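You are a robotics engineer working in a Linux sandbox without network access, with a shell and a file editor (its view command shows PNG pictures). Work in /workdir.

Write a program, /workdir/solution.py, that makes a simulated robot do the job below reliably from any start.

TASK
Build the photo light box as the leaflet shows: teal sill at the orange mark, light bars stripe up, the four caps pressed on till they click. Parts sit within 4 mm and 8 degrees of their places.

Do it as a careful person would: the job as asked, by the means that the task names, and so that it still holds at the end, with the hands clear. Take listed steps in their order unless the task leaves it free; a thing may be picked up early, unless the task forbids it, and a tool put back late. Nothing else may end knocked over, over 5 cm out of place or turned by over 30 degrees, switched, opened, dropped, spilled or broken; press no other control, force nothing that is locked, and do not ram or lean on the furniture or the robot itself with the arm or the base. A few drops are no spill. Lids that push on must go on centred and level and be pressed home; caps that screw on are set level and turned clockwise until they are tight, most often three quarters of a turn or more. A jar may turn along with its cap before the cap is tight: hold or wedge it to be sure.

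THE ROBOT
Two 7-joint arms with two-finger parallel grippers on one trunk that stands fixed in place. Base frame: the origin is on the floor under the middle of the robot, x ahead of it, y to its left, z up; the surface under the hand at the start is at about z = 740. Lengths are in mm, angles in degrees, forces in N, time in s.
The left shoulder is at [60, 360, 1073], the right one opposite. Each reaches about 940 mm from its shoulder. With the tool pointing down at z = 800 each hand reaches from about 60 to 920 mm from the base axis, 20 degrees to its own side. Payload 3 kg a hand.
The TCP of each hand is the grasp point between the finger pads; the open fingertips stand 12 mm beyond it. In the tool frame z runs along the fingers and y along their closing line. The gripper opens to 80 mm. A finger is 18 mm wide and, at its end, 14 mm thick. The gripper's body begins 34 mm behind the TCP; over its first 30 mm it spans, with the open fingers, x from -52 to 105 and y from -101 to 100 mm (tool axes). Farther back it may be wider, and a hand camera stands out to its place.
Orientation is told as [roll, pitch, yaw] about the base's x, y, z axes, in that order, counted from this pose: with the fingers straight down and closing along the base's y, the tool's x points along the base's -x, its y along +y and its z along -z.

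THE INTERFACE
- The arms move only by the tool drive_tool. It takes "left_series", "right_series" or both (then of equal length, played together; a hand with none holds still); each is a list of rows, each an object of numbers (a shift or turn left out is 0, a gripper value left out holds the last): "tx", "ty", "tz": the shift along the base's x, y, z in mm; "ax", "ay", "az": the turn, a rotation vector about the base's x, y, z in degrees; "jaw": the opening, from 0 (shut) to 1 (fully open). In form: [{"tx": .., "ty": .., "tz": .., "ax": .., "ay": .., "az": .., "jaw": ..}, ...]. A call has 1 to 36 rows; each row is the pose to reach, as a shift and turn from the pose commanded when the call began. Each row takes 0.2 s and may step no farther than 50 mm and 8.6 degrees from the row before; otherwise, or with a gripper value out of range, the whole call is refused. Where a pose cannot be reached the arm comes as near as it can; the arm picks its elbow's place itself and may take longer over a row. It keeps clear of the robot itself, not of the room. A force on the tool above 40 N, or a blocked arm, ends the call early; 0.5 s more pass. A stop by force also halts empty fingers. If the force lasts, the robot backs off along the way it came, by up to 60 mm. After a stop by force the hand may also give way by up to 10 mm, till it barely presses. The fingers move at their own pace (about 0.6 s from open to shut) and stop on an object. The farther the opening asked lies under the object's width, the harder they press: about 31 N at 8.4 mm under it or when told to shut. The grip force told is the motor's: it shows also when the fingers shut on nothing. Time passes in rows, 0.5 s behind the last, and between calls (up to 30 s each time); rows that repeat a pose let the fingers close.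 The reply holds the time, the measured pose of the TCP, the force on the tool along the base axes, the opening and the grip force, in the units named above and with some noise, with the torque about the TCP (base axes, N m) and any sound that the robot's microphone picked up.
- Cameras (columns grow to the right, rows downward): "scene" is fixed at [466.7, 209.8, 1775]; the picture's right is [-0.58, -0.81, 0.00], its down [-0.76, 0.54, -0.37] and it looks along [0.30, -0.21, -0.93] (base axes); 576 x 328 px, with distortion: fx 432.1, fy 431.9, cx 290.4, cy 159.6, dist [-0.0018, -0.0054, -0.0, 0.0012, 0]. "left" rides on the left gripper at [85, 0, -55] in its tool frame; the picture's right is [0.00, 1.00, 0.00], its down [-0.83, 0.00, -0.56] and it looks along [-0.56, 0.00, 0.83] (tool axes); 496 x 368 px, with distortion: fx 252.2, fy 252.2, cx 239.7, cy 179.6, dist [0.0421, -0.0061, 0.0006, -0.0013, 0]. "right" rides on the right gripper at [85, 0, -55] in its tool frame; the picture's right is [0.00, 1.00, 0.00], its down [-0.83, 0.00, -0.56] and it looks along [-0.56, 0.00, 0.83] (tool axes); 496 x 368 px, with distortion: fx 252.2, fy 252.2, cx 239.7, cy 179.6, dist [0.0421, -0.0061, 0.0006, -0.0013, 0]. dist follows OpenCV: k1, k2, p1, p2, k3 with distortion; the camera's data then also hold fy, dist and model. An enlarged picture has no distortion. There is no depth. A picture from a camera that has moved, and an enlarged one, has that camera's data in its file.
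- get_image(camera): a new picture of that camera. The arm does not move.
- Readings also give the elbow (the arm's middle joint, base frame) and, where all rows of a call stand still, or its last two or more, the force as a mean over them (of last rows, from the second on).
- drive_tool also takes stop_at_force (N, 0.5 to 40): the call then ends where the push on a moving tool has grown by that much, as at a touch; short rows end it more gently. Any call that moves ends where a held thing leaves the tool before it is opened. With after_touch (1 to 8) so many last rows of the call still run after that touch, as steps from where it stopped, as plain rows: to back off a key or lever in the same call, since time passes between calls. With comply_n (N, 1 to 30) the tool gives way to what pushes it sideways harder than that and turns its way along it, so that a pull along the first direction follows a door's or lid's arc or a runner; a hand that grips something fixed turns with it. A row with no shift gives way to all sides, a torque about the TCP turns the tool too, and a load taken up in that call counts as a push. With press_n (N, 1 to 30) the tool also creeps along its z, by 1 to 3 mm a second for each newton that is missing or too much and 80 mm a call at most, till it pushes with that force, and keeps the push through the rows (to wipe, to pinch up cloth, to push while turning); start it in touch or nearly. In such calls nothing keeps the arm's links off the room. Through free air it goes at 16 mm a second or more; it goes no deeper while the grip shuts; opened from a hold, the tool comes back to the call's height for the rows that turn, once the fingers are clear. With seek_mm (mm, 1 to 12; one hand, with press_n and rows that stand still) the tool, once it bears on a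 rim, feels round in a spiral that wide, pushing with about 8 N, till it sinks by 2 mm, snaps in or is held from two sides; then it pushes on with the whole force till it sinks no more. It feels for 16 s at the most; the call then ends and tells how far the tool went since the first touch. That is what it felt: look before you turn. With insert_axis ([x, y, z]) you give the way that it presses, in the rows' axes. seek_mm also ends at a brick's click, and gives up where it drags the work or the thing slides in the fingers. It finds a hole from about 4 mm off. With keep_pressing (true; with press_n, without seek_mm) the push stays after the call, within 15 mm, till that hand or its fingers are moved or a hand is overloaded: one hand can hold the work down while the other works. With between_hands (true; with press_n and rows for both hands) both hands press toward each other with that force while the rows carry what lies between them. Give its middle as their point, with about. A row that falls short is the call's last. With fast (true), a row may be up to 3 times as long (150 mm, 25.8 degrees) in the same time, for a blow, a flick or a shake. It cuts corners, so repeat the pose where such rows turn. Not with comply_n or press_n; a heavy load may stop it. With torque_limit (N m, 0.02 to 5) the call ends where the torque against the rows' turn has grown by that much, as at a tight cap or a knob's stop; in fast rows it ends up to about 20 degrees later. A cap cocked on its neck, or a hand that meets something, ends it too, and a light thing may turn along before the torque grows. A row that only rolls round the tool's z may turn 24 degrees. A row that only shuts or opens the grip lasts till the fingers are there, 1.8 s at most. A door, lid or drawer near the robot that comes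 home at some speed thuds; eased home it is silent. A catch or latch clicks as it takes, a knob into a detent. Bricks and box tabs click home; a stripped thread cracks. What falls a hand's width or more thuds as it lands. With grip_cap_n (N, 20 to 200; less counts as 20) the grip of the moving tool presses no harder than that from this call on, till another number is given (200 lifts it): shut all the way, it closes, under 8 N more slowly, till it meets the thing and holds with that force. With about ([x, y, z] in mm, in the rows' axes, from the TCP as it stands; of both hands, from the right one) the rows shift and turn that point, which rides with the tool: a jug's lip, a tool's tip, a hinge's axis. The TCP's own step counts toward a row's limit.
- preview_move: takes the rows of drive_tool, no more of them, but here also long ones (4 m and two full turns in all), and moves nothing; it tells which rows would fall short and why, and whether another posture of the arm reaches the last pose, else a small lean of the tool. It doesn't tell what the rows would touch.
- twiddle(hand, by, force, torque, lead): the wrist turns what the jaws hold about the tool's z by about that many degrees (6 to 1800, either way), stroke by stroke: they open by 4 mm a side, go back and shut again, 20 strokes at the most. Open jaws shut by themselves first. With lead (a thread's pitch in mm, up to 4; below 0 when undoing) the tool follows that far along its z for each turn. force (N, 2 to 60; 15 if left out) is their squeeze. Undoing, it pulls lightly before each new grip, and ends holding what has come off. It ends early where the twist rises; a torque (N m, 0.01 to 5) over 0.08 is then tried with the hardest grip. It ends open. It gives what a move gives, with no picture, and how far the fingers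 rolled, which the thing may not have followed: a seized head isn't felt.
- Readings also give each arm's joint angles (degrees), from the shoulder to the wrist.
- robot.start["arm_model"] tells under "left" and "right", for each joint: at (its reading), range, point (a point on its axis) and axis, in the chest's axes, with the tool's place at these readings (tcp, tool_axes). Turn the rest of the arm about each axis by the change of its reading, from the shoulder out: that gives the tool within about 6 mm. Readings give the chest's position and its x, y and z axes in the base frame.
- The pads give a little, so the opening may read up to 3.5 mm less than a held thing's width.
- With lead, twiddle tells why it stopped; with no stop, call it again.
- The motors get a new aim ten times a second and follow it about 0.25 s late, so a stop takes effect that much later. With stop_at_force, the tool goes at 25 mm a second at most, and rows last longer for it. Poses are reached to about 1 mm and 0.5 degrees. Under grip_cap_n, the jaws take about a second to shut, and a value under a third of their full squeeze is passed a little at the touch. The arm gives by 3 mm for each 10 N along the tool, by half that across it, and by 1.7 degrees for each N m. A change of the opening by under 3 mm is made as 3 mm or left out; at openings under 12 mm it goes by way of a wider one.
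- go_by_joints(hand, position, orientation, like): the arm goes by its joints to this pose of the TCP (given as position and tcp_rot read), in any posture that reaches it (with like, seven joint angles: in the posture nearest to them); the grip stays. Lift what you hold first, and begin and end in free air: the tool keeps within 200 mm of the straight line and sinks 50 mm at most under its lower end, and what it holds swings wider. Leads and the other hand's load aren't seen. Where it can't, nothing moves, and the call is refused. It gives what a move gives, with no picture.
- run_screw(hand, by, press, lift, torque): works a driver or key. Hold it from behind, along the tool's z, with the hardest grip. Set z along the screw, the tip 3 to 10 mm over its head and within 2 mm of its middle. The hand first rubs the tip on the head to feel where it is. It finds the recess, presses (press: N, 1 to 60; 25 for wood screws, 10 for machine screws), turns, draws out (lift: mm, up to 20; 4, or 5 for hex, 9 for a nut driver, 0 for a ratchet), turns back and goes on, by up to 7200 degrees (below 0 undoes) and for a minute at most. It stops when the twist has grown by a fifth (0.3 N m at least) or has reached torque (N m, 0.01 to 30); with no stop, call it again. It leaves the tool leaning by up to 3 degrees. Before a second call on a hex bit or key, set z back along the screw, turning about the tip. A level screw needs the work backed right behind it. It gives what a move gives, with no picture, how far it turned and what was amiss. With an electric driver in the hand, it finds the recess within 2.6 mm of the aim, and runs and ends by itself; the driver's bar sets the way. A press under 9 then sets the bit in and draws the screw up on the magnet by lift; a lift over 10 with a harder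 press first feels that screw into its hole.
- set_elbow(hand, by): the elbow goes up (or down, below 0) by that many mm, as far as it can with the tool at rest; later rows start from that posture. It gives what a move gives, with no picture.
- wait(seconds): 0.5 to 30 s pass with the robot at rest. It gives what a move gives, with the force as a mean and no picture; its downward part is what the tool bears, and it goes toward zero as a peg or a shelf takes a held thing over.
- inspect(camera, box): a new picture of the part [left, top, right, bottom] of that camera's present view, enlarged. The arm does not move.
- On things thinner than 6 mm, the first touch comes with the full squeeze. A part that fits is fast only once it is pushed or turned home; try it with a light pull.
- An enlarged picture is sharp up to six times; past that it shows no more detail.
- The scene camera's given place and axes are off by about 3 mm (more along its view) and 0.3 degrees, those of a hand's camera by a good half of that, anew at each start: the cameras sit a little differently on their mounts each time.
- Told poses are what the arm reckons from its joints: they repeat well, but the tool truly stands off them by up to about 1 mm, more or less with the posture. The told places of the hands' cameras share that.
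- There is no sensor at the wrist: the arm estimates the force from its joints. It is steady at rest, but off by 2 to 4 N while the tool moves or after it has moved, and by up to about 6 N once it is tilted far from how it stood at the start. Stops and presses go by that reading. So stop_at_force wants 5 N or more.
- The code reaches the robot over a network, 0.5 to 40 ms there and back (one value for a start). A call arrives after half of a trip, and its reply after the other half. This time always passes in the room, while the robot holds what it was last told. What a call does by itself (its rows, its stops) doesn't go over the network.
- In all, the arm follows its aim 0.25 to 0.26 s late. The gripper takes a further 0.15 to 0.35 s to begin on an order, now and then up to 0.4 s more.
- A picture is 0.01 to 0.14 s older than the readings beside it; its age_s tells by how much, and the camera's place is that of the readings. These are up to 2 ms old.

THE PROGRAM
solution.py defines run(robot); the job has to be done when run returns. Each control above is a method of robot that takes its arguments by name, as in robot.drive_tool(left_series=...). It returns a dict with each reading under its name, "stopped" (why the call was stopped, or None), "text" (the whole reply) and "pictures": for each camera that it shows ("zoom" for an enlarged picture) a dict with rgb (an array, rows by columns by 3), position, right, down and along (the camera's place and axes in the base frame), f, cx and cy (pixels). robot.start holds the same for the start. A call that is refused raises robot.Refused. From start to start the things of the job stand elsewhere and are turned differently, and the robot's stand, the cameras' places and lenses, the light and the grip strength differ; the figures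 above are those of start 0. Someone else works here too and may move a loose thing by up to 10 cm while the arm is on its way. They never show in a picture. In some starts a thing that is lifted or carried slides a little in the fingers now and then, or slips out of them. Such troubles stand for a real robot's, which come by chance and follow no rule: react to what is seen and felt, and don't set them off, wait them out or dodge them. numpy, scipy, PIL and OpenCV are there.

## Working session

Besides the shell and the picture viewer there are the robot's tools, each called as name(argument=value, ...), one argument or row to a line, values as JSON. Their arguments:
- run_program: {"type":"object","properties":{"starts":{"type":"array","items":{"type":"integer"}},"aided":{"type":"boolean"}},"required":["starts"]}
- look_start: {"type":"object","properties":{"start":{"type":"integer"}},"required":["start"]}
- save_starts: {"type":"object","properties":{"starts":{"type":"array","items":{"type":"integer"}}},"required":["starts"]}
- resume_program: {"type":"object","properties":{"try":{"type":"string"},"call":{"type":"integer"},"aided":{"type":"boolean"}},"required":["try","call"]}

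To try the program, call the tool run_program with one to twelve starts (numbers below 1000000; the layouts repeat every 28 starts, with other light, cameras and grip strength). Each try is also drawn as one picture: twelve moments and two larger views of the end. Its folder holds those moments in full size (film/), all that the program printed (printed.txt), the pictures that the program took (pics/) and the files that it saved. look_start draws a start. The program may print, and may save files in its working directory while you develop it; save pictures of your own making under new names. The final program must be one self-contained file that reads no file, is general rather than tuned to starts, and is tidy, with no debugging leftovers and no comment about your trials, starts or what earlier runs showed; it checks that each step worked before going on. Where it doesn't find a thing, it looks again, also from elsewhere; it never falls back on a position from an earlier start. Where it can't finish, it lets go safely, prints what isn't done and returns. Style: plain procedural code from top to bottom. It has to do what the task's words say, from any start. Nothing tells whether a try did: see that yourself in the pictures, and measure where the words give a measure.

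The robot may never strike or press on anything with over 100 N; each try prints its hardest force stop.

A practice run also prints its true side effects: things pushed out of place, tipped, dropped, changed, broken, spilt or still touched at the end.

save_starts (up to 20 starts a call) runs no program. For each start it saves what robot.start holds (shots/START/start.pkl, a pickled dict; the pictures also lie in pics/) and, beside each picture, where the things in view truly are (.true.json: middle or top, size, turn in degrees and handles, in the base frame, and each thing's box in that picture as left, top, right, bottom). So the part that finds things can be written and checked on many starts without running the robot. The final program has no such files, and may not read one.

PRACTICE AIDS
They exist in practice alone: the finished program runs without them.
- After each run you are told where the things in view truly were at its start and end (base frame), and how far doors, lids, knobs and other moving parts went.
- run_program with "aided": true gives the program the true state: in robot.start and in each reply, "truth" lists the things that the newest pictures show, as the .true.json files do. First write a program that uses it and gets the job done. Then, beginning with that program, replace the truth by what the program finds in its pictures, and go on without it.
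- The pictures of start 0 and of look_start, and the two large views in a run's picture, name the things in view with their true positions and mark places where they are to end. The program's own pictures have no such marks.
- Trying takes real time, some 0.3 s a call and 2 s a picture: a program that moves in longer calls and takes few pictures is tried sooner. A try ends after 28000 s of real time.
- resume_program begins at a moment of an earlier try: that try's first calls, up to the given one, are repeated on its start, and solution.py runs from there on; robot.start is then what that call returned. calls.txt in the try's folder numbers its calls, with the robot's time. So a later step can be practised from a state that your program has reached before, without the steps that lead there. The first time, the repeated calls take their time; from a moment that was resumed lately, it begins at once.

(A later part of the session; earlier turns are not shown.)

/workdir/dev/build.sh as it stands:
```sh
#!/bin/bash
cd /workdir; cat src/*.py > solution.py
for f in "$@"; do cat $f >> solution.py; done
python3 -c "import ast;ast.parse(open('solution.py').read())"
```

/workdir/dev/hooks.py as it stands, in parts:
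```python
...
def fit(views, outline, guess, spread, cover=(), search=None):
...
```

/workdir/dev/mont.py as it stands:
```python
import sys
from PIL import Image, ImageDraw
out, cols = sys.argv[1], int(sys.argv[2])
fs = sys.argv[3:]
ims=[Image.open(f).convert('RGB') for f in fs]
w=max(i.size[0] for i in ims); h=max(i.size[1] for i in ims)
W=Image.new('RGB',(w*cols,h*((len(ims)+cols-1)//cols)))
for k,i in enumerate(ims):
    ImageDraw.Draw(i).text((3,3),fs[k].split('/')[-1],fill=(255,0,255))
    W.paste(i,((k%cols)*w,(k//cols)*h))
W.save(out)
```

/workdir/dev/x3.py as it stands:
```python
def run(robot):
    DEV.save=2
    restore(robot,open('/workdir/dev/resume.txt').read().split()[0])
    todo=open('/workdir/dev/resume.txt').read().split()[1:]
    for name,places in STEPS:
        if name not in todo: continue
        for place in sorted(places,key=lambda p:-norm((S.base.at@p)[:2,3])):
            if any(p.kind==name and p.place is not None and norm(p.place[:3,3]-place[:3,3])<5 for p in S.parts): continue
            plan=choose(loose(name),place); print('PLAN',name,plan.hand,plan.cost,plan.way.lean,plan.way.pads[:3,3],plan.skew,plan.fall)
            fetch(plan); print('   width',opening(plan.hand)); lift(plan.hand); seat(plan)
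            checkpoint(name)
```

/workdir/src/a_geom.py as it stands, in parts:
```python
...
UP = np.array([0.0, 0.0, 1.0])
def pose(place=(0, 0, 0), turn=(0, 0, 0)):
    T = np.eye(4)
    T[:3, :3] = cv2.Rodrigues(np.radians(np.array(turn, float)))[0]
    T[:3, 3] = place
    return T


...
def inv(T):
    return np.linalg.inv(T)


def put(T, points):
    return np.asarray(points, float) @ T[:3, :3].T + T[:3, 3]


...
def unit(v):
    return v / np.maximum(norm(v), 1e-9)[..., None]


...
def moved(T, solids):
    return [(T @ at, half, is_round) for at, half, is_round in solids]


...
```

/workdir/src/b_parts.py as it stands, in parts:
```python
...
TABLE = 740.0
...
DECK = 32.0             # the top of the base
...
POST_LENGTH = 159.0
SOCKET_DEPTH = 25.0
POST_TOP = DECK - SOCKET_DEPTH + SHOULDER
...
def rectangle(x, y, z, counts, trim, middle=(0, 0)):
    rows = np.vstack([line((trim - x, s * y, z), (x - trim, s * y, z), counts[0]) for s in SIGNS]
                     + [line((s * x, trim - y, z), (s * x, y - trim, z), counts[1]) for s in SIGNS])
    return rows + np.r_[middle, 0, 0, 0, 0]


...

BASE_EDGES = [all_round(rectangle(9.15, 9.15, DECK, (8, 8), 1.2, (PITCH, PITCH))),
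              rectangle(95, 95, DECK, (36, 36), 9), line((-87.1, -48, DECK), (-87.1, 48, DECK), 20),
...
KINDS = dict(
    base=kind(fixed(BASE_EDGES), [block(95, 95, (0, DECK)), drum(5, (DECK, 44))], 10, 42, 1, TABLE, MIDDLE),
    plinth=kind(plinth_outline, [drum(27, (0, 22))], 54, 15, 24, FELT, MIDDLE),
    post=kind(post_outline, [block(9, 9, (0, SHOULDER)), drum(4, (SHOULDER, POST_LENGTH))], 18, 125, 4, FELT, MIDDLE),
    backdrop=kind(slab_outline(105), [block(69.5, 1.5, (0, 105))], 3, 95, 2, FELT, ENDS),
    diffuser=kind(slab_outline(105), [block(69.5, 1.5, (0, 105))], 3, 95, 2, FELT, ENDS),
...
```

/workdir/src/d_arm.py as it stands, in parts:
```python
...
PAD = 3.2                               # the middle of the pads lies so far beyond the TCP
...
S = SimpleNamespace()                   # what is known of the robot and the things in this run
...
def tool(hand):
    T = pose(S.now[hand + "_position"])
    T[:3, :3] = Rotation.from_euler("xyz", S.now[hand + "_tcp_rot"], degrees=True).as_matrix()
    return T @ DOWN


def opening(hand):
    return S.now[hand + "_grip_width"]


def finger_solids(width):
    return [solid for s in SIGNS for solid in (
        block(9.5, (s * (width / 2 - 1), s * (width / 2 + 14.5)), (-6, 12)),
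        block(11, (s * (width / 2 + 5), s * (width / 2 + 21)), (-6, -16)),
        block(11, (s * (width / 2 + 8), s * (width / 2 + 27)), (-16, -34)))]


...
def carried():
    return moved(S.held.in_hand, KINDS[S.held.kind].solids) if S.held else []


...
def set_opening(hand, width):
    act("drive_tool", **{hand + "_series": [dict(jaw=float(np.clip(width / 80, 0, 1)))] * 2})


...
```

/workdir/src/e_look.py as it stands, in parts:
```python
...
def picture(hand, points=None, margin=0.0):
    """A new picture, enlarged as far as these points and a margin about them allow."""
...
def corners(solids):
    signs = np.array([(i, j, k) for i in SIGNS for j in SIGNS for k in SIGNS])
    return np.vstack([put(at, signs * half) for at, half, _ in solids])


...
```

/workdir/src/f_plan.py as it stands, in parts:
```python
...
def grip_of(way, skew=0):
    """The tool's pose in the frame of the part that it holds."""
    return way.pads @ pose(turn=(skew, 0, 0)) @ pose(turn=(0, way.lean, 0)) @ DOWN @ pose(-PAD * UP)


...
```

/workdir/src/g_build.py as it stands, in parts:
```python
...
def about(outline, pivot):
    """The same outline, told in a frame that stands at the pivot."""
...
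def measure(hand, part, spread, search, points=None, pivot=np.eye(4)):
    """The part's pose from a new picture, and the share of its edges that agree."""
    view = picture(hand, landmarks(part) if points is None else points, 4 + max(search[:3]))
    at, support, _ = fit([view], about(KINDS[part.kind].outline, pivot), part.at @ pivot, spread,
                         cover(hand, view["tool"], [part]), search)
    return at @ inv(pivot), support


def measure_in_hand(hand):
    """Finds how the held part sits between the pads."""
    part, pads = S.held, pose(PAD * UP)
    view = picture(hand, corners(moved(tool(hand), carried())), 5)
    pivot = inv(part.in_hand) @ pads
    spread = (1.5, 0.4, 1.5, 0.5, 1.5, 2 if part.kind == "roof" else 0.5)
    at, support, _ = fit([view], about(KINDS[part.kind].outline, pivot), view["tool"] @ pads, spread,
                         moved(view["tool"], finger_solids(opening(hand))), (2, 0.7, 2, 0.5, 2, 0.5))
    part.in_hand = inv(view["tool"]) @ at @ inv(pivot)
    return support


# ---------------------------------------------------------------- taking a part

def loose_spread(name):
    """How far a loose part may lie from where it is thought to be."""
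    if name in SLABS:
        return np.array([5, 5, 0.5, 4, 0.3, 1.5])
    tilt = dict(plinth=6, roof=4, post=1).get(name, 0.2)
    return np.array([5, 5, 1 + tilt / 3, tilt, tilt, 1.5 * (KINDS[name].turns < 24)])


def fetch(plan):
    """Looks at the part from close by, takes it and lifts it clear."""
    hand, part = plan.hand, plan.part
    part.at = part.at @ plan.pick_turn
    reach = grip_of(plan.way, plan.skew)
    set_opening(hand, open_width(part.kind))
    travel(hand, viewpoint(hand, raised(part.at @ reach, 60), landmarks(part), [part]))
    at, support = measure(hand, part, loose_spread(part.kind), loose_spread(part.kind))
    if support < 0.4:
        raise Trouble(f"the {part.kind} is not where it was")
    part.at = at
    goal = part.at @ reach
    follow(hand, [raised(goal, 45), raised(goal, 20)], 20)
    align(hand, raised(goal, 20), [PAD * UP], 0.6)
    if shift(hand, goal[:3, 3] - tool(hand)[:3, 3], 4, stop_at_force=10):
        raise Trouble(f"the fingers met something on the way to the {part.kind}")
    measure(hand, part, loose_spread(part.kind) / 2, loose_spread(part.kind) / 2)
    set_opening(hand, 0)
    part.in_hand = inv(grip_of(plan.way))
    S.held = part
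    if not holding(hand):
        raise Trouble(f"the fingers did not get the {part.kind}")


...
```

resume_program(
  try="007_start7",
  call=68,
)

```text
start 7: the program ran to its end; ended at 268 s after 131 calls; force stops 0; side effects: none; picture: runs/008_start7/film.png
truly, at the start (base frame, mm): light box base middle [764.0, -91.0, 762.0], turned -92.0 degrees; show plinth middle [578.0, 97.0, 759.0], turned 112.0 degrees; grooved post middle [829.0, 71.0, 827.0], turned -96.0 degrees; grooved post middle [856.0, -262.0, 827.0], turned -91.0 degrees; grooved post middle [759.0, 78.0, 827.0], turned -96.0 degrees; grooved post middle [786.0, -261.0, 827.0], turned -91.0 degrees; backdrop panel middle [848.0, 237.0, 800.0], turned -96.0 degrees; diffuser panel middle [793.0, 242.0, 800.0], turned -96.0 degrees; diffuser panel middle [739.0, 248.0, 800.0], turned -96.0 degrees; front sill middle [687.0, 253.0, 762.0], turned -96.0 degrees; side rail middle [637.0, 237.0, 760.0], turned -96.0 degrees; light bar middle [646.0, -370.0, 761.0], turned -91.0 degrees; side rail middle [585.0, 242.0, 760.0], turned -96.0 degrees; light bar middle [594.0, -369.0, 761.0], turned -91.0 degrees; diffuser roof middle [810.0, -418.0, 761.0], turned -91.0 degrees; corner cap middle [725.0, -279.0, 755.0], turned 95.0 degrees
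truly, at the end (base frame, mm): light box base middle [642.0, -53.0, 762.0], turned -97.0 degrees; show plinth middle [642.0, -53.0, 783.0], turned 78.0 degrees; grooved post middle [558.0, -119.0, 825.0], turned -97.0 degrees; grooved post middle [576.0, 30.0, 825.0], turned -97.0 degrees; grooved post middle [725.0, 13.0, 825.0], turned -96.0 degrees; grooved post middle [708.0, -136.0, 825.0], turned -97.0 degrees; backdrop panel middle [848.0, 237.0, 800.0], turned -96.0 degrees; diffuser panel middle [793.0, 242.0, 800.0], turned -96.0 degrees; diffuser panel middle [739.0, 248.0, 800.0], turned -96.0 degrees; front sill middle [687.0, 253.0, 762.0], turned -96.0 degrees; side rail middle [637.0, 237.0, 760.0], turned -96.0 degrees; light bar middle [646.0, -370.0, 761.0], turned -91.0 degrees; side rail middle [585.0, 242.0, 760.0], turned -96.0 degrees; light bar middle [594.0, -369.0, 761.0], turned -91.0 degrees; diffuser roof middle [810.0, -418.0, 761.0], turned -91.0 degrees; corner cap middle [725.0, -279.0, 755.0], turned 95.0 degrees
46.65] d [ 0.99  0.52 -1.6 ] [ 0.24 -0.16  0.05] doubt [0.58 0.38 0.47 0.16 0.29 0.39]
== checkpoint post call 147 t 194.9
PLAN post right 0.37790807308628527 -10 [  0.   0. 125.] 0 0
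  fit19 measure sup 0.85 at [ 855.78 -261.18  748.98] d [ 0.96 -0.43  0.98] [ 0.15 -0.4  -0.24] doubt [0.69 0.16 0.39 0.07 0.36 0.47]
  fit20 measure sup 0.78 at [ 855.88 -261.36  749.15] d [ 0.1  -0.17  0.17] [ 0.01 -0.27 -0.02] doubt [0.89 0.18 0.23 0.08 0.35 0.47]
   width 17.8
  fit21 measure_in_hand sup 0.78 at [ 855.21 -262.21  904.29] d [-0.57 -0.12  0.28] [0.05 0.94 0.11] doubt [0.68 0.06 0.44 0.13 0.29 0.43]
  fit22 measure sup 0.82 at [641.04 -52.29 741.3 ] d [0.32 0.07 0.05] [-0.   -0.01 -0.  ] doubt [0.32 0.22 0.53 0.14 0.15 0.15]
  fit23 measure_in_hand sup 0.78 at [575.53  30.99 923.34] d [-0.05 -0.03  0.24] [ 0.06 -0.09  0.13] doubt [0.76 0.07 0.49 0.13 0.33 0.43]
   aligned [[ 0.34  0.22 28.37]] [-0.06 -0.25 -0.19]
   lowered None [[-0.03 -0.02 -1.63]] [1.5, -0.6, 0.9]
  fit24 measure sup 0.94 at [576.22  31.05 746.51] d [ 0.94  0.25 -1.79] [ 0.16 -0.18 -0.01] doubt [0.63 0.41 0.38 0.17 0.31 0.41]
== checkpoint post call 171 t 227.3
PLAN post left 1.1613052348270103 -20 [  0.   0. 125.] 0 0
  fit25 measure sup 0.87 at [829.1   70.32 748.49] d [-2.64  0.55  0.49] [ 0.04 -0.55 -0.29] doubt [0.79 0.18 0.33 0.08 0.4  0.54]
  fit26 measure sup 0.87 at [829.74  70.77 748.91] d [0.59 0.52 0.42] [-0.01  0.15  0.2 ] doubt [0.9  0.18 0.14 0.08 0.36 0.5 ]
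   width 17.8
  fit27 measure_in_hand sup 0.74 at [828.94  70.29 904.53] d [-0.78 -0.11 -0.04] [ 0.04  1.76 -0.  ] doubt [0.78 0.07 0.49 0.2  0.43 0.42]
  fit28 measure sup 0.70 at [640.15 -52.36 741.51] d [-0.87 -0.17  0.21] [-0.01  0.01  0.09] doubt [0.33 0.21 0.5  0.14 0.15 0.15]
  fit29 measure_in_hand sup 0.79 at [ 558.07 -118.14  923.27] d [-1.92 -0.05  1.3 ] [-0.03  1.12  0.07] doubt [0.8  0.08 0.51 0.21 0.41 0.42]
   aligned [[-0.05  0.05 28.72]] [-0.16 -0.12  0.23]
  STOP 194 stopped in row 16 (left hand): the force on the tool changed by as much as was asked; the commanded pose now lies on the row's line, as far along as the tool got
   lowered stopped in row 16 (left hand): the force on the tool changed by as much as was asked; the commanded pose now lies on the row's line, as far along as the tool got [[ 0.13 -0.35  4.52]] [1.0, -1.2, -5.4]
  fit30 measure sup 0.87 at [ 558.06 -118.32  746.27] d [ 1.    0.07 -2.24] [ 0.01 -0.18 -0.48] doubt [0.71 0.45 0.36 0.19 0.35 0.47]
== checkpoint post call 199 t 268.0
```

```bash
cd /workdir/runs/008_start7 && cut -c1-170 printed.txt | head -42; python3 ../../dev/mont.py ../../m.png 4 fit025.jpg fit026.jpg fit027.jpg fit028.jpg fit029.jpg fit030.jpg $(ls pics/*zoom.png | tail -3 | head -2) fit0{05,06,07,08}.jpg
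```

```text
PLAN plinth right 1.3529470064432954 0 [ 0.  0. 15.] 0 0
  fit1 measure sup 0.92 at [577.92  97.3  748.95] d [-1.4   3.53  2.86] [ 0.   -0.42 -0.  ] doubt [0.15 0.08 0.18 0.25 0.22 0.  ]
  fit2 measure sup 0.79 at [577.97  96.87 749.09] d [-0.33 -0.27  0.14] [ 0.11  0.01 -0.  ] doubt [0.16 0.06 0.09 0.16 0.13 0.  ]
   width 53.0
  fit3 measure_in_hand sup 0.91 at [577.    96.11 794.8 ] d [ 0.57 -0.09 -0.61] [-0.05  0.69 -0.  ] doubt [0.14 0.05 0.1  0.15 0.13 0.5 ]
  fit4 measure sup 0.95 at [641.05 -52.74 740.78] d [-0.43 -0.34 -0.12] [ 0.14 -0.1  -0.01] doubt [0.11 0.1  0.14 0.11 0.12 0.09]
  fit5 measure_in_hand sup 0.69 at [641.4  -51.24 824.46] d [-0.05  0.01  0.04] [-0.03  0.01  0.  ] doubt [0.16 0.07 0.11 0.19 0.15 0.5 ]
   aligned [[ 0.26 -0.2  15.79]] [ 0.18 -0.    0.08]
  STOP 88 stopped in row 10 (right hand): the force on the tool changed by as much as was asked; the commanded pose now lies on the row's line, as far along as the tool g
   lowered stopped in row 10 (right hand): the force on the tool changed by as much as was asked; the commanded pose now lies on the row's line, as far along as the tool 
  fit6 measure sup 0.67 at [641.22 -52.67 772.97] d [ 0.19 -0.    0.19] [ 0.13 -0.4   0.  ] doubt [0.27 0.12 0.29 0.34 0.33 1.  ]
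== checkpoint plinth call 93 t 122.0
PLAN post left 0.07429544591339368 0 [  0.   0. 125.] 0 0
  fit7 measure sup 0.90 at [758.96  78.08 748.67] d [-3.2   1.28  0.67] [ 0.11 -0.13 -0.04] doubt [0.54 0.14 0.41 0.06 0.28 0.38]
  fit8 measure sup 0.87 at [758.88  77.75 749.25] d [-0.05 -0.33  0.58] [-0.01 -0.22  0.02] doubt [0.75 0.16 0.25 0.07 0.31 0.42]
   width 17.8
  fit9 measure_in_hand sup 0.86 at [758.01  77.66 903.79] d [ 0.91 -0.05 -0.7 ] [0.32 0.31 0.03] doubt [0.58 0.05 0.39 0.06 0.21 0.41]
  fit10 measure sup 0.75 at [641.   -53.16 740.98] d [-0.   -0.42  0.2 ] [ 0.02 -0.03  0.16] doubt [0.32 0.25 0.54 0.15 0.14 0.2 ]
  fit11 measure_in_hand sup 0.86 at [724.56  12.46 922.88] d [ 0.37 -0.01 -0.29] [ 0.03 -0.15  0.05] doubt [0.5  0.06 0.34 0.07 0.19 0.41]
   aligned [[ 0.02  0.48 29.8 ]] [0.05 0.06 0.24]
   lowered None [[-0.37 -0.47 -0.4 ]] [-1.1, 0.8, 1.9]
  fit12 measure sup 0.92 at [724.87  13.   746.69] d [ 0.82  0.26 -1.3 ] [ 0.03 -0.22  0.36] doubt [0.57 0.38 0.48 0.15 0.28 0.39]
== checkpoint post call 121 t 159.8
PLAN post right 0.06891074197782657 0 [  0.   0. 125.] 0 0
  fit13 measure sup 0.89 at [ 785.71 -259.73  748.99] d [ 0.87 -0.16  0.99] [ 0.23 -0.22 -0.08] doubt [0.54 0.14 0.4  0.06 0.27 0.39]
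  fit14 measure sup 0.84 at [ 785.67 -260.2   749.08] d [-0.02 -0.47  0.09] [-0.07 -0.24 -0.39] doubt [0.78 0.17 0.26 0.08 0.32 0.42]
   width 17.8
  fit15 measure_in_hand sup 0.84 at [ 784.45 -260.45  904.1 ] d [ 1.08 -0.09 -0.62] [0.51 0.51 0.06] doubt [0.58 0.06 0.39 0.07 0.22 0.41]
  fit16 measure sup 0.80 at [640.72 -52.33 741.25] d [-0.38  0.8   0.26] [-0.   -0.02 -0.15] doubt [0.3  0.2  0.54 0.15 0.14 0.15]
  fit17 measure_in_hand sup 0.83 at [ 707.74 -135.68  922.93] d [ 0.03 -0.02 -0.03] [ 0.01 -0.05  0.07] doubt [0.54 0.06 0.38 0.07 0.21 0.41]
   aligned [[-0.32  0.04 29.58]] [ 0.08 -0.34 -0.26]
   lowered None [[-0.33 -0.04 -0.72]] [0.5, 0.6, 4.1]
  fit18 measure sup 0.93 at [ 707.54 -135.13  746.65] d [ 0.99  0.52 -1.6 ] [ 0.24 -0.16  0.05] doubt [0.58 0.38 0.47 0.16 0.29 0.39]
== checkpoint post call 147 t 194.9
PLAN post right 0.37790807308628527 -10 [  0.   0. 125.] 0 0
  fit19 measure sup 0.85 at [ 855.78 -261.18  748.98] d [ 0.96 -0.43  0.98] [ 0.15 -0.4  -0.24] doubt [0.69 0.16 0.39 0.07 0.36 0.47]
  fit20 measure sup 0.78 at [ 855.88 -261.36  749.15] d [ 0.1  -0.17  0.17] [ 0.01 -0.27 -0.02] doubt [0.89 0.18 0.23 0.08 0.35 0.47]
   width 17.8
  fit21 measure_in_hand sup 0.78 at [ 855.21 -262.21  904.29] d [-0.57 -0.12  0.28] [0.05 0.94 0.11] doubt [0.68 0.06 0.44 0.13 0.29 0.43]
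  fit22 measure sup 0.82 at [641.04 -52.29 741.3 ] d [0.32 0.07 0.05] [-0.   -0.01 -0.  ] doubt [0.32 0.22 0.53 0.14 0.15 0.15]
  fit23 measure_in_hand sup 0.78 at [575.53  30.99 923.34] d [-0.05 -0.03  0.24] [ 0.06 -0.09  0.13] doubt [0.76 0.07 0.49 0.13 0.33 0.43]
   aligned [[ 0.34  0.22 28.37]] [-0.06 -0.25 -0.19]
```

View /workdir/m.png

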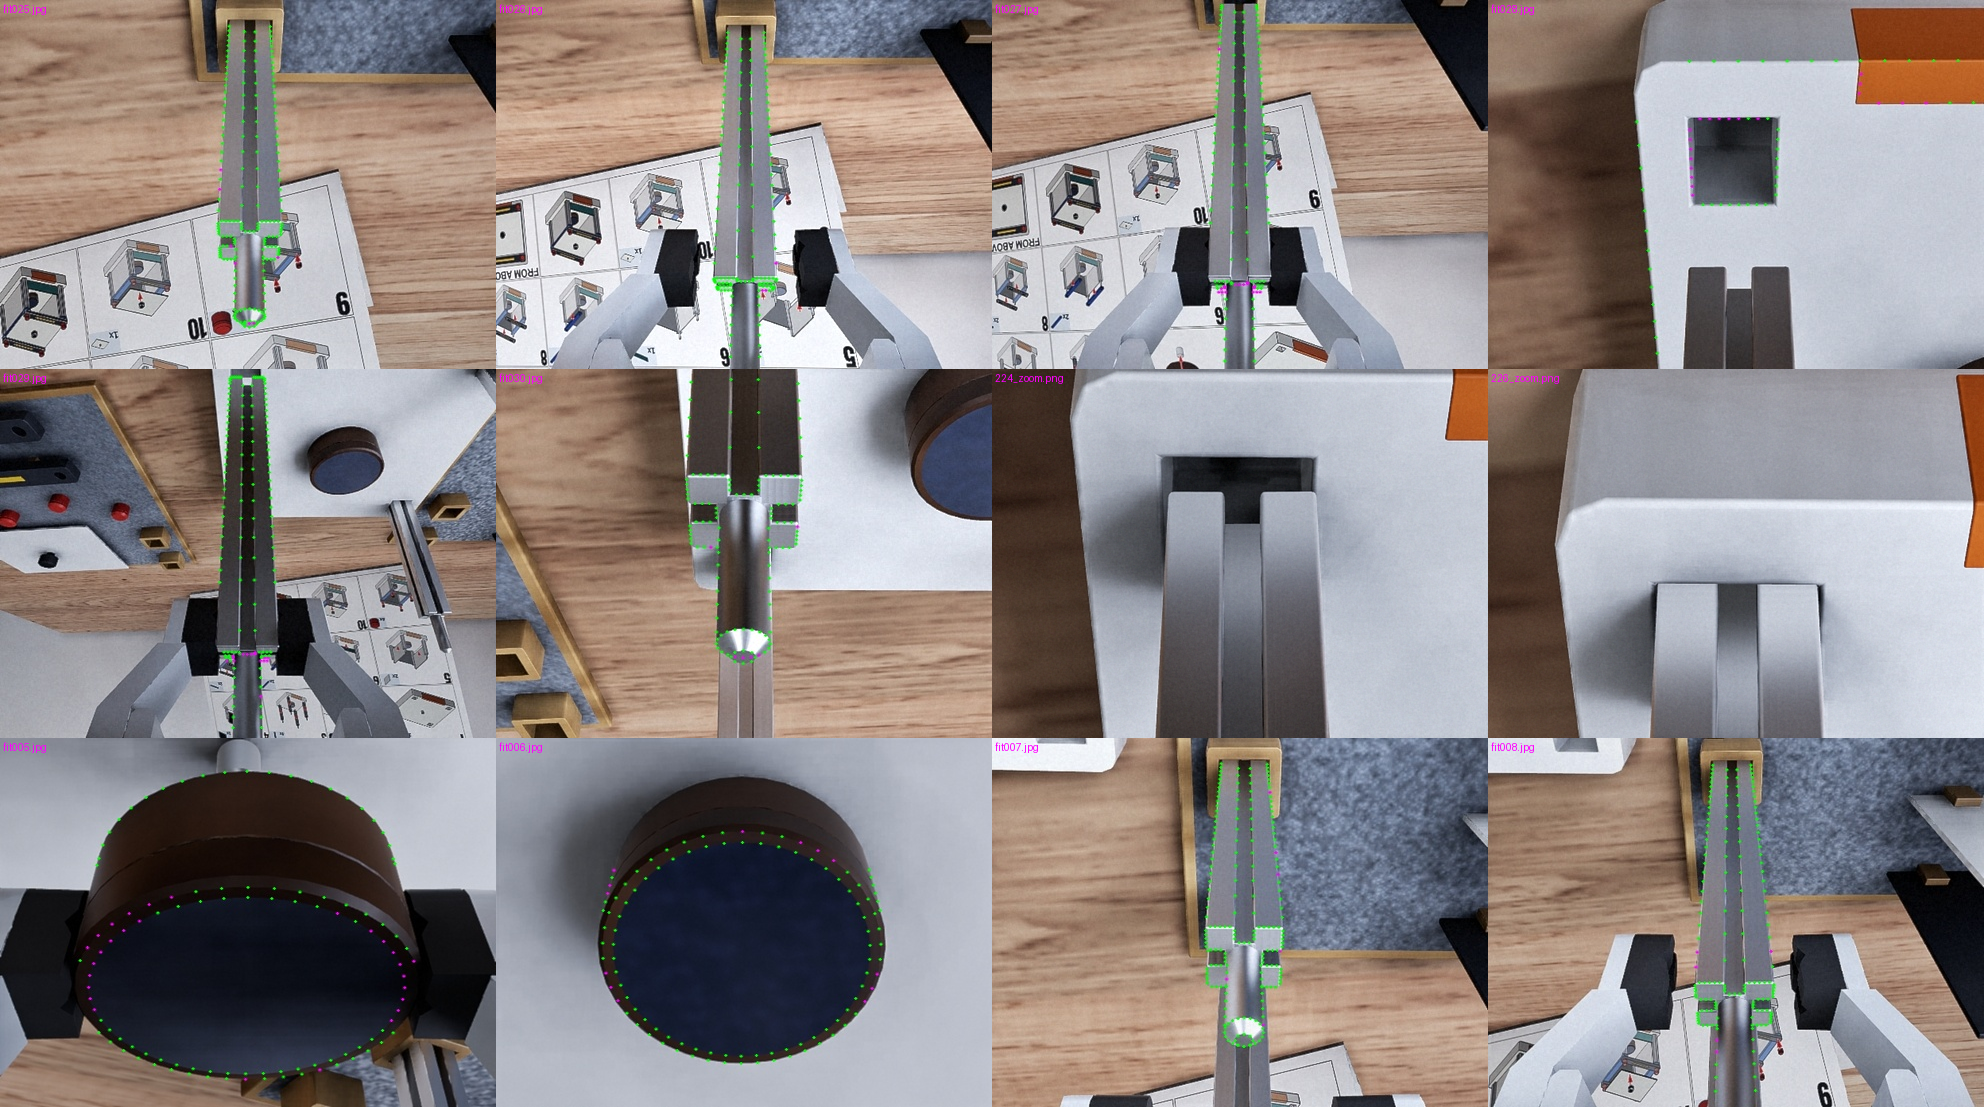

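```bash
cd /workdir && python3 - <<'E'
p='/workdir/src/b_parts.py'; s=open(p).read()
s=s.replace('SOCKET_DEPTH = 25.0','SOCKET_DEPTH = 26.3').replace('rectangle(9.15, 9.15, DECK','rectangle(9.5, 9.5, DECK')
open(p,'w').write(s)
p='/workdir/src/g_build.py'; s=open(p).read()
a=s.index('def measure_in_hand'); b=s.index('# ---------------------------------------------------------------- taking a part')
s=s[:a]+'''def measure_in_hand(hand):
    """Finds how the held part sits between the pads, whether as it was taken or after a slide."""
    part, pads = S.held, pose(PAD * UP)
    view = picture(hand, corners(moved(tool(hand), carried())), 9)
    pivot = inv(part.in_hand) @ pads
    outline, fingers = about(KINDS[part.kind].outline, pivot), moved(view["tool"], finger_solids(opening(hand)))
    spin = 1.5 if part.kind == "roof" else 0.3
    at, support, _ = fit([view], outline, view["tool"] @ pads, (0.3, 0.3, 0.3, 0.4, 0.5, spin), fingers,
                         (0.3, 0.3, 0.3, 0.4, 0.5, spin))
    slid, better, _ = fit([view], outline, view["tool"] @ pads, (3, 0.5, 3, 0.5, 3, spin), fingers,
                          (4, 0.5, 6, 0.5, 4, spin))
    if better > support + 0.08:
        at, support = slid, better
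    part.in_hand = inv(view["tool"]) @ at @ inv(pivot)
    return support


def squared_up(in_hand, name):
    """How a part that stands so between the open pads will sit once they have shut on it."""
    pads = pose(PAD * UP)
    across = np.array([0.0, 1, 0]) @ in_hand[:3, :3]
    flat_side = unit(across * (1, 1, 0) if KINDS[name].turns == 24 or name == "roof" else across * (0, 1, 0))
    turn = np.degrees(np.cross(in_hand[:3, :3] @ flat_side, (0, 1, 0)))
    in_hand = pads @ pose(turn=turn) @ inv(pads) @ in_hand
    return pose((0, -put(in_hand, KINDS[name].grip_height * UP)[1], 0)) @ in_hand


'''+s[b:]
s=s.replace('''    measure(hand, part, loose_spread(part.kind) / 2, loose_spread(part.kind) / 2)
    set_opening(hand, 0)
    part.in_hand = inv(grip_of(plan.way))
''','''    measure(hand, part, loose_spread(part.kind) / 2, loose_spread(part.kind) / 2)
    set_opening(hand, 0)
    part.in_hand = squared_up(inv(tool(hand)) @ part.at, part.kind)
''')
s=s.replace('''    tilt = dict(plinth=6, roof=4, post=1).get(name, 0.2)
    return np.array([5, 5, 1 + tilt / 3, tilt, tilt, 1.5 * (KINDS[name].turns < 24)])''','''    tilt, height = dict(plinth=(6, 3), roof=(4, 3)).get(name, (0.2, 0.4))
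    return np.array([5, 5, height, tilt, tilt, 1.5 * (KINDS[name].turns < 24)])''')
s=s.replace('''    part.at = part.at @ plan.pick_turn
''','''    part.at = part.at @ plan.pick_turn
    if part.kind not in ("plinth", "roof"):
        part.at[2, 3] = KINDS[part.kind].rest + S.base.at[2, 3] - TABLE
''')
open(p,'w').write(s)
E
echo /workdir/runs/007_start7/state_68.pkl plinth post backdrop diffuser sill rail bar cap roof > dev/resume.txt; dev/build.sh dev/hooks.py dev/x3.py
```

```text
(no output)
```

resume_program(
  try="007_start7",
  call=68,
)

```text
start 7: the program crashed; ended at 640 s after 385 calls; force stops 0; side effects: lightbox cap0 is still touched; picture: runs/009_start7/film.png
truly, at the start (base frame, mm): light box base middle [764.0, -91.0, 762.0], turned -92.0 degrees; show plinth middle [578.0, 97.0, 759.0], turned 112.0 degrees; grooved post middle [829.0, 71.0, 827.0], turned -96.0 degrees; grooved post middle [856.0, -262.0, 827.0], turned -91.0 degrees; grooved post middle [759.0, 78.0, 827.0], turned -96.0 degrees; grooved post middle [786.0, -261.0, 827.0], turned -91.0 degrees; backdrop panel middle [848.0, 237.0, 800.0], turned -96.0 degrees; diffuser panel middle [793.0, 242.0, 800.0], turned -96.0 degrees; diffuser panel middle [739.0, 248.0, 800.0], turned -96.0 degrees; front sill middle [687.0, 253.0, 762.0], turned -96.0 degrees; side rail middle [637.0, 237.0, 760.0], turned -96.0 degrees; light bar middle [646.0, -370.0, 761.0], turned -91.0 degrees; side rail middle [585.0, 242.0, 760.0], turned -96.0 degrees; light bar middle [594.0, -369.0, 761.0], turned -91.0 degrees; diffuser roof middle [810.0, -418.0, 761.0], turned -91.0 degrees; corner cap middle [725.0, -279.0, 755.0], turned 95.0 degrees
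truly, at the end (base frame, mm): light box base middle [642.0, -53.0, 762.0], turned -97.0 degrees; show plinth middle [642.0, -53.0, 783.0], turned 78.0 degrees; grooved post middle [559.0, -119.0, 826.0], turned -97.0 degrees; grooved post middle [576.0, 30.0, 826.0], turned -97.0 degrees; grooved post middle [725.0, 13.0, 825.0], turned -97.0 degrees; grooved post middle [707.0, -136.0, 826.0], turned -97.0 degrees; backdrop panel middle [716.0, -62.0, 824.0], turned -96.0 degrees; diffuser panel middle [633.0, -128.0, 824.0], turned -7.0 degrees; diffuser panel middle [651.0, 22.0, 824.0], turned -7.0 degrees; front sill middle [567.0, -44.0, 786.0], turned -97.0 degrees; side rail middle [633.0, -127.0, 882.0], turned -7.0 degrees; light bar middle [568.0, -44.0, 891.0], turned -97.0 degrees; side rail middle [651.0, 22.0, 882.0], turned -7.0 degrees; light bar middle [717.0, -61.0, 891.0], turned -97.0 degrees; diffuser roof middle [810.0, -418.0, 761.0], turned -91.0 degrees; corner cap middle [723.0, -32.0, 936.0], turned 112.0 degrees
6  -0.11  23.39]
 [ 75.44   0.17  23.26]] [0.   0.05 0.11]
  STOP 438 stopped in row 17 (right hand): the force on the tool changed by as much as was asked; the commanded pose now lies on the row's line, as far along as the tool got
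   lowered stopped in row 17 (right hand): the force on the tool changed by as much as was asked; the commanded pose now lies on the row's line, as far along as the tool got [[-74.86  -0.34   2.35]
 [ 75.14  -0.06   1.7 ]] [-0.1, 1.5, 0.1]
  fit112 measure sup 0.85 at [568.47 -43.59 886.05] d [-0.86  0.03  1.41] [ 0.01 -0.54  0.25] doubt [0.42 0.17 0.62 0.97 0.35 0.08]
== checkpoint bar call 443 t 621.5
PLAN cap right 5.910887227246049 0 [ 0.  0. 10.] 0 0
  fit113 measure sup 0.70 at [ 725.64 -278.37  747.93] d [-3.52 -1.24  0.49] [-0.  0. -0.] doubt [0.23 0.07 0.32 0.19 0.19 0.  ]
  fit114 measure sup 0.62 at [ 725.99 -278.36  748.03] d [ 0.36 -0.01  0.1 ] [ 0. -0. -0.] doubt [0.24 0.06 0.16 0.1  0.1  0.  ]
   width 17.4
  fit115 measure_in_hand sup 0.57 at [ 726.93 -278.37  788.6 ] d [-0.71 -0.02 -1.2 ] [-0.03  0.14 -0.  ] doubt [0.22 0.13 0.16 0.38 0.39 0.3 ]
  fit116 measure_in_hand sup 0.61 at [ 726.43 -278.43  789.02] d [-0.21 -0.04 -1.62] [-0.05  0.87 -0.  ] doubt [0.52 0.14 0.34 0.46 0.7  0.3 ]
  TEXT 453 right hand out of reach, approached as far as the arm can: row 19 (row 19: joint 1 at its end (1 is at the shoulder); short by 12.0 mm and 1.0 degrees)
Traceback (most recent call last):
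  File "solution.py", line 1269, in run
    fetch(plan); print('   width',opening(plan.hand)); lift(plan.hand); seat(plan)
                                                                        ~~~~^^^^^^
  File "solution.py", line 1188, in seat
    target = find_place(hand, name, plan.place, hover)
  File "solution.py", line 1160, in find_place
    travel(hand, viewpoint(hand, hover, np.vstack([landmarks(post) for post in posts]), posts))
    ~~~~~~^^^^^^^^^^^^^^^^^^^^^^^^^^^^^^^^^^^^^^^^^^^^^^^^^^^^^^^^^^^^^^^^^^^^^^^^^^^^^^^^^^^^^
  File "solution.py", line 593, in travel
    follow(hand, route(hand, goal), 30 if S.held else 42)
    ~~~~~~^^^^^^^^^^^^^^^^^^^^^^^^^^^^^^^^^^^^^^^^^^^^^^^
  File "solution.py", line 547, in follow
    raise Trouble(f"the {hand} arm fell short")
<run_path>.Trouble: the right arm fell short
```

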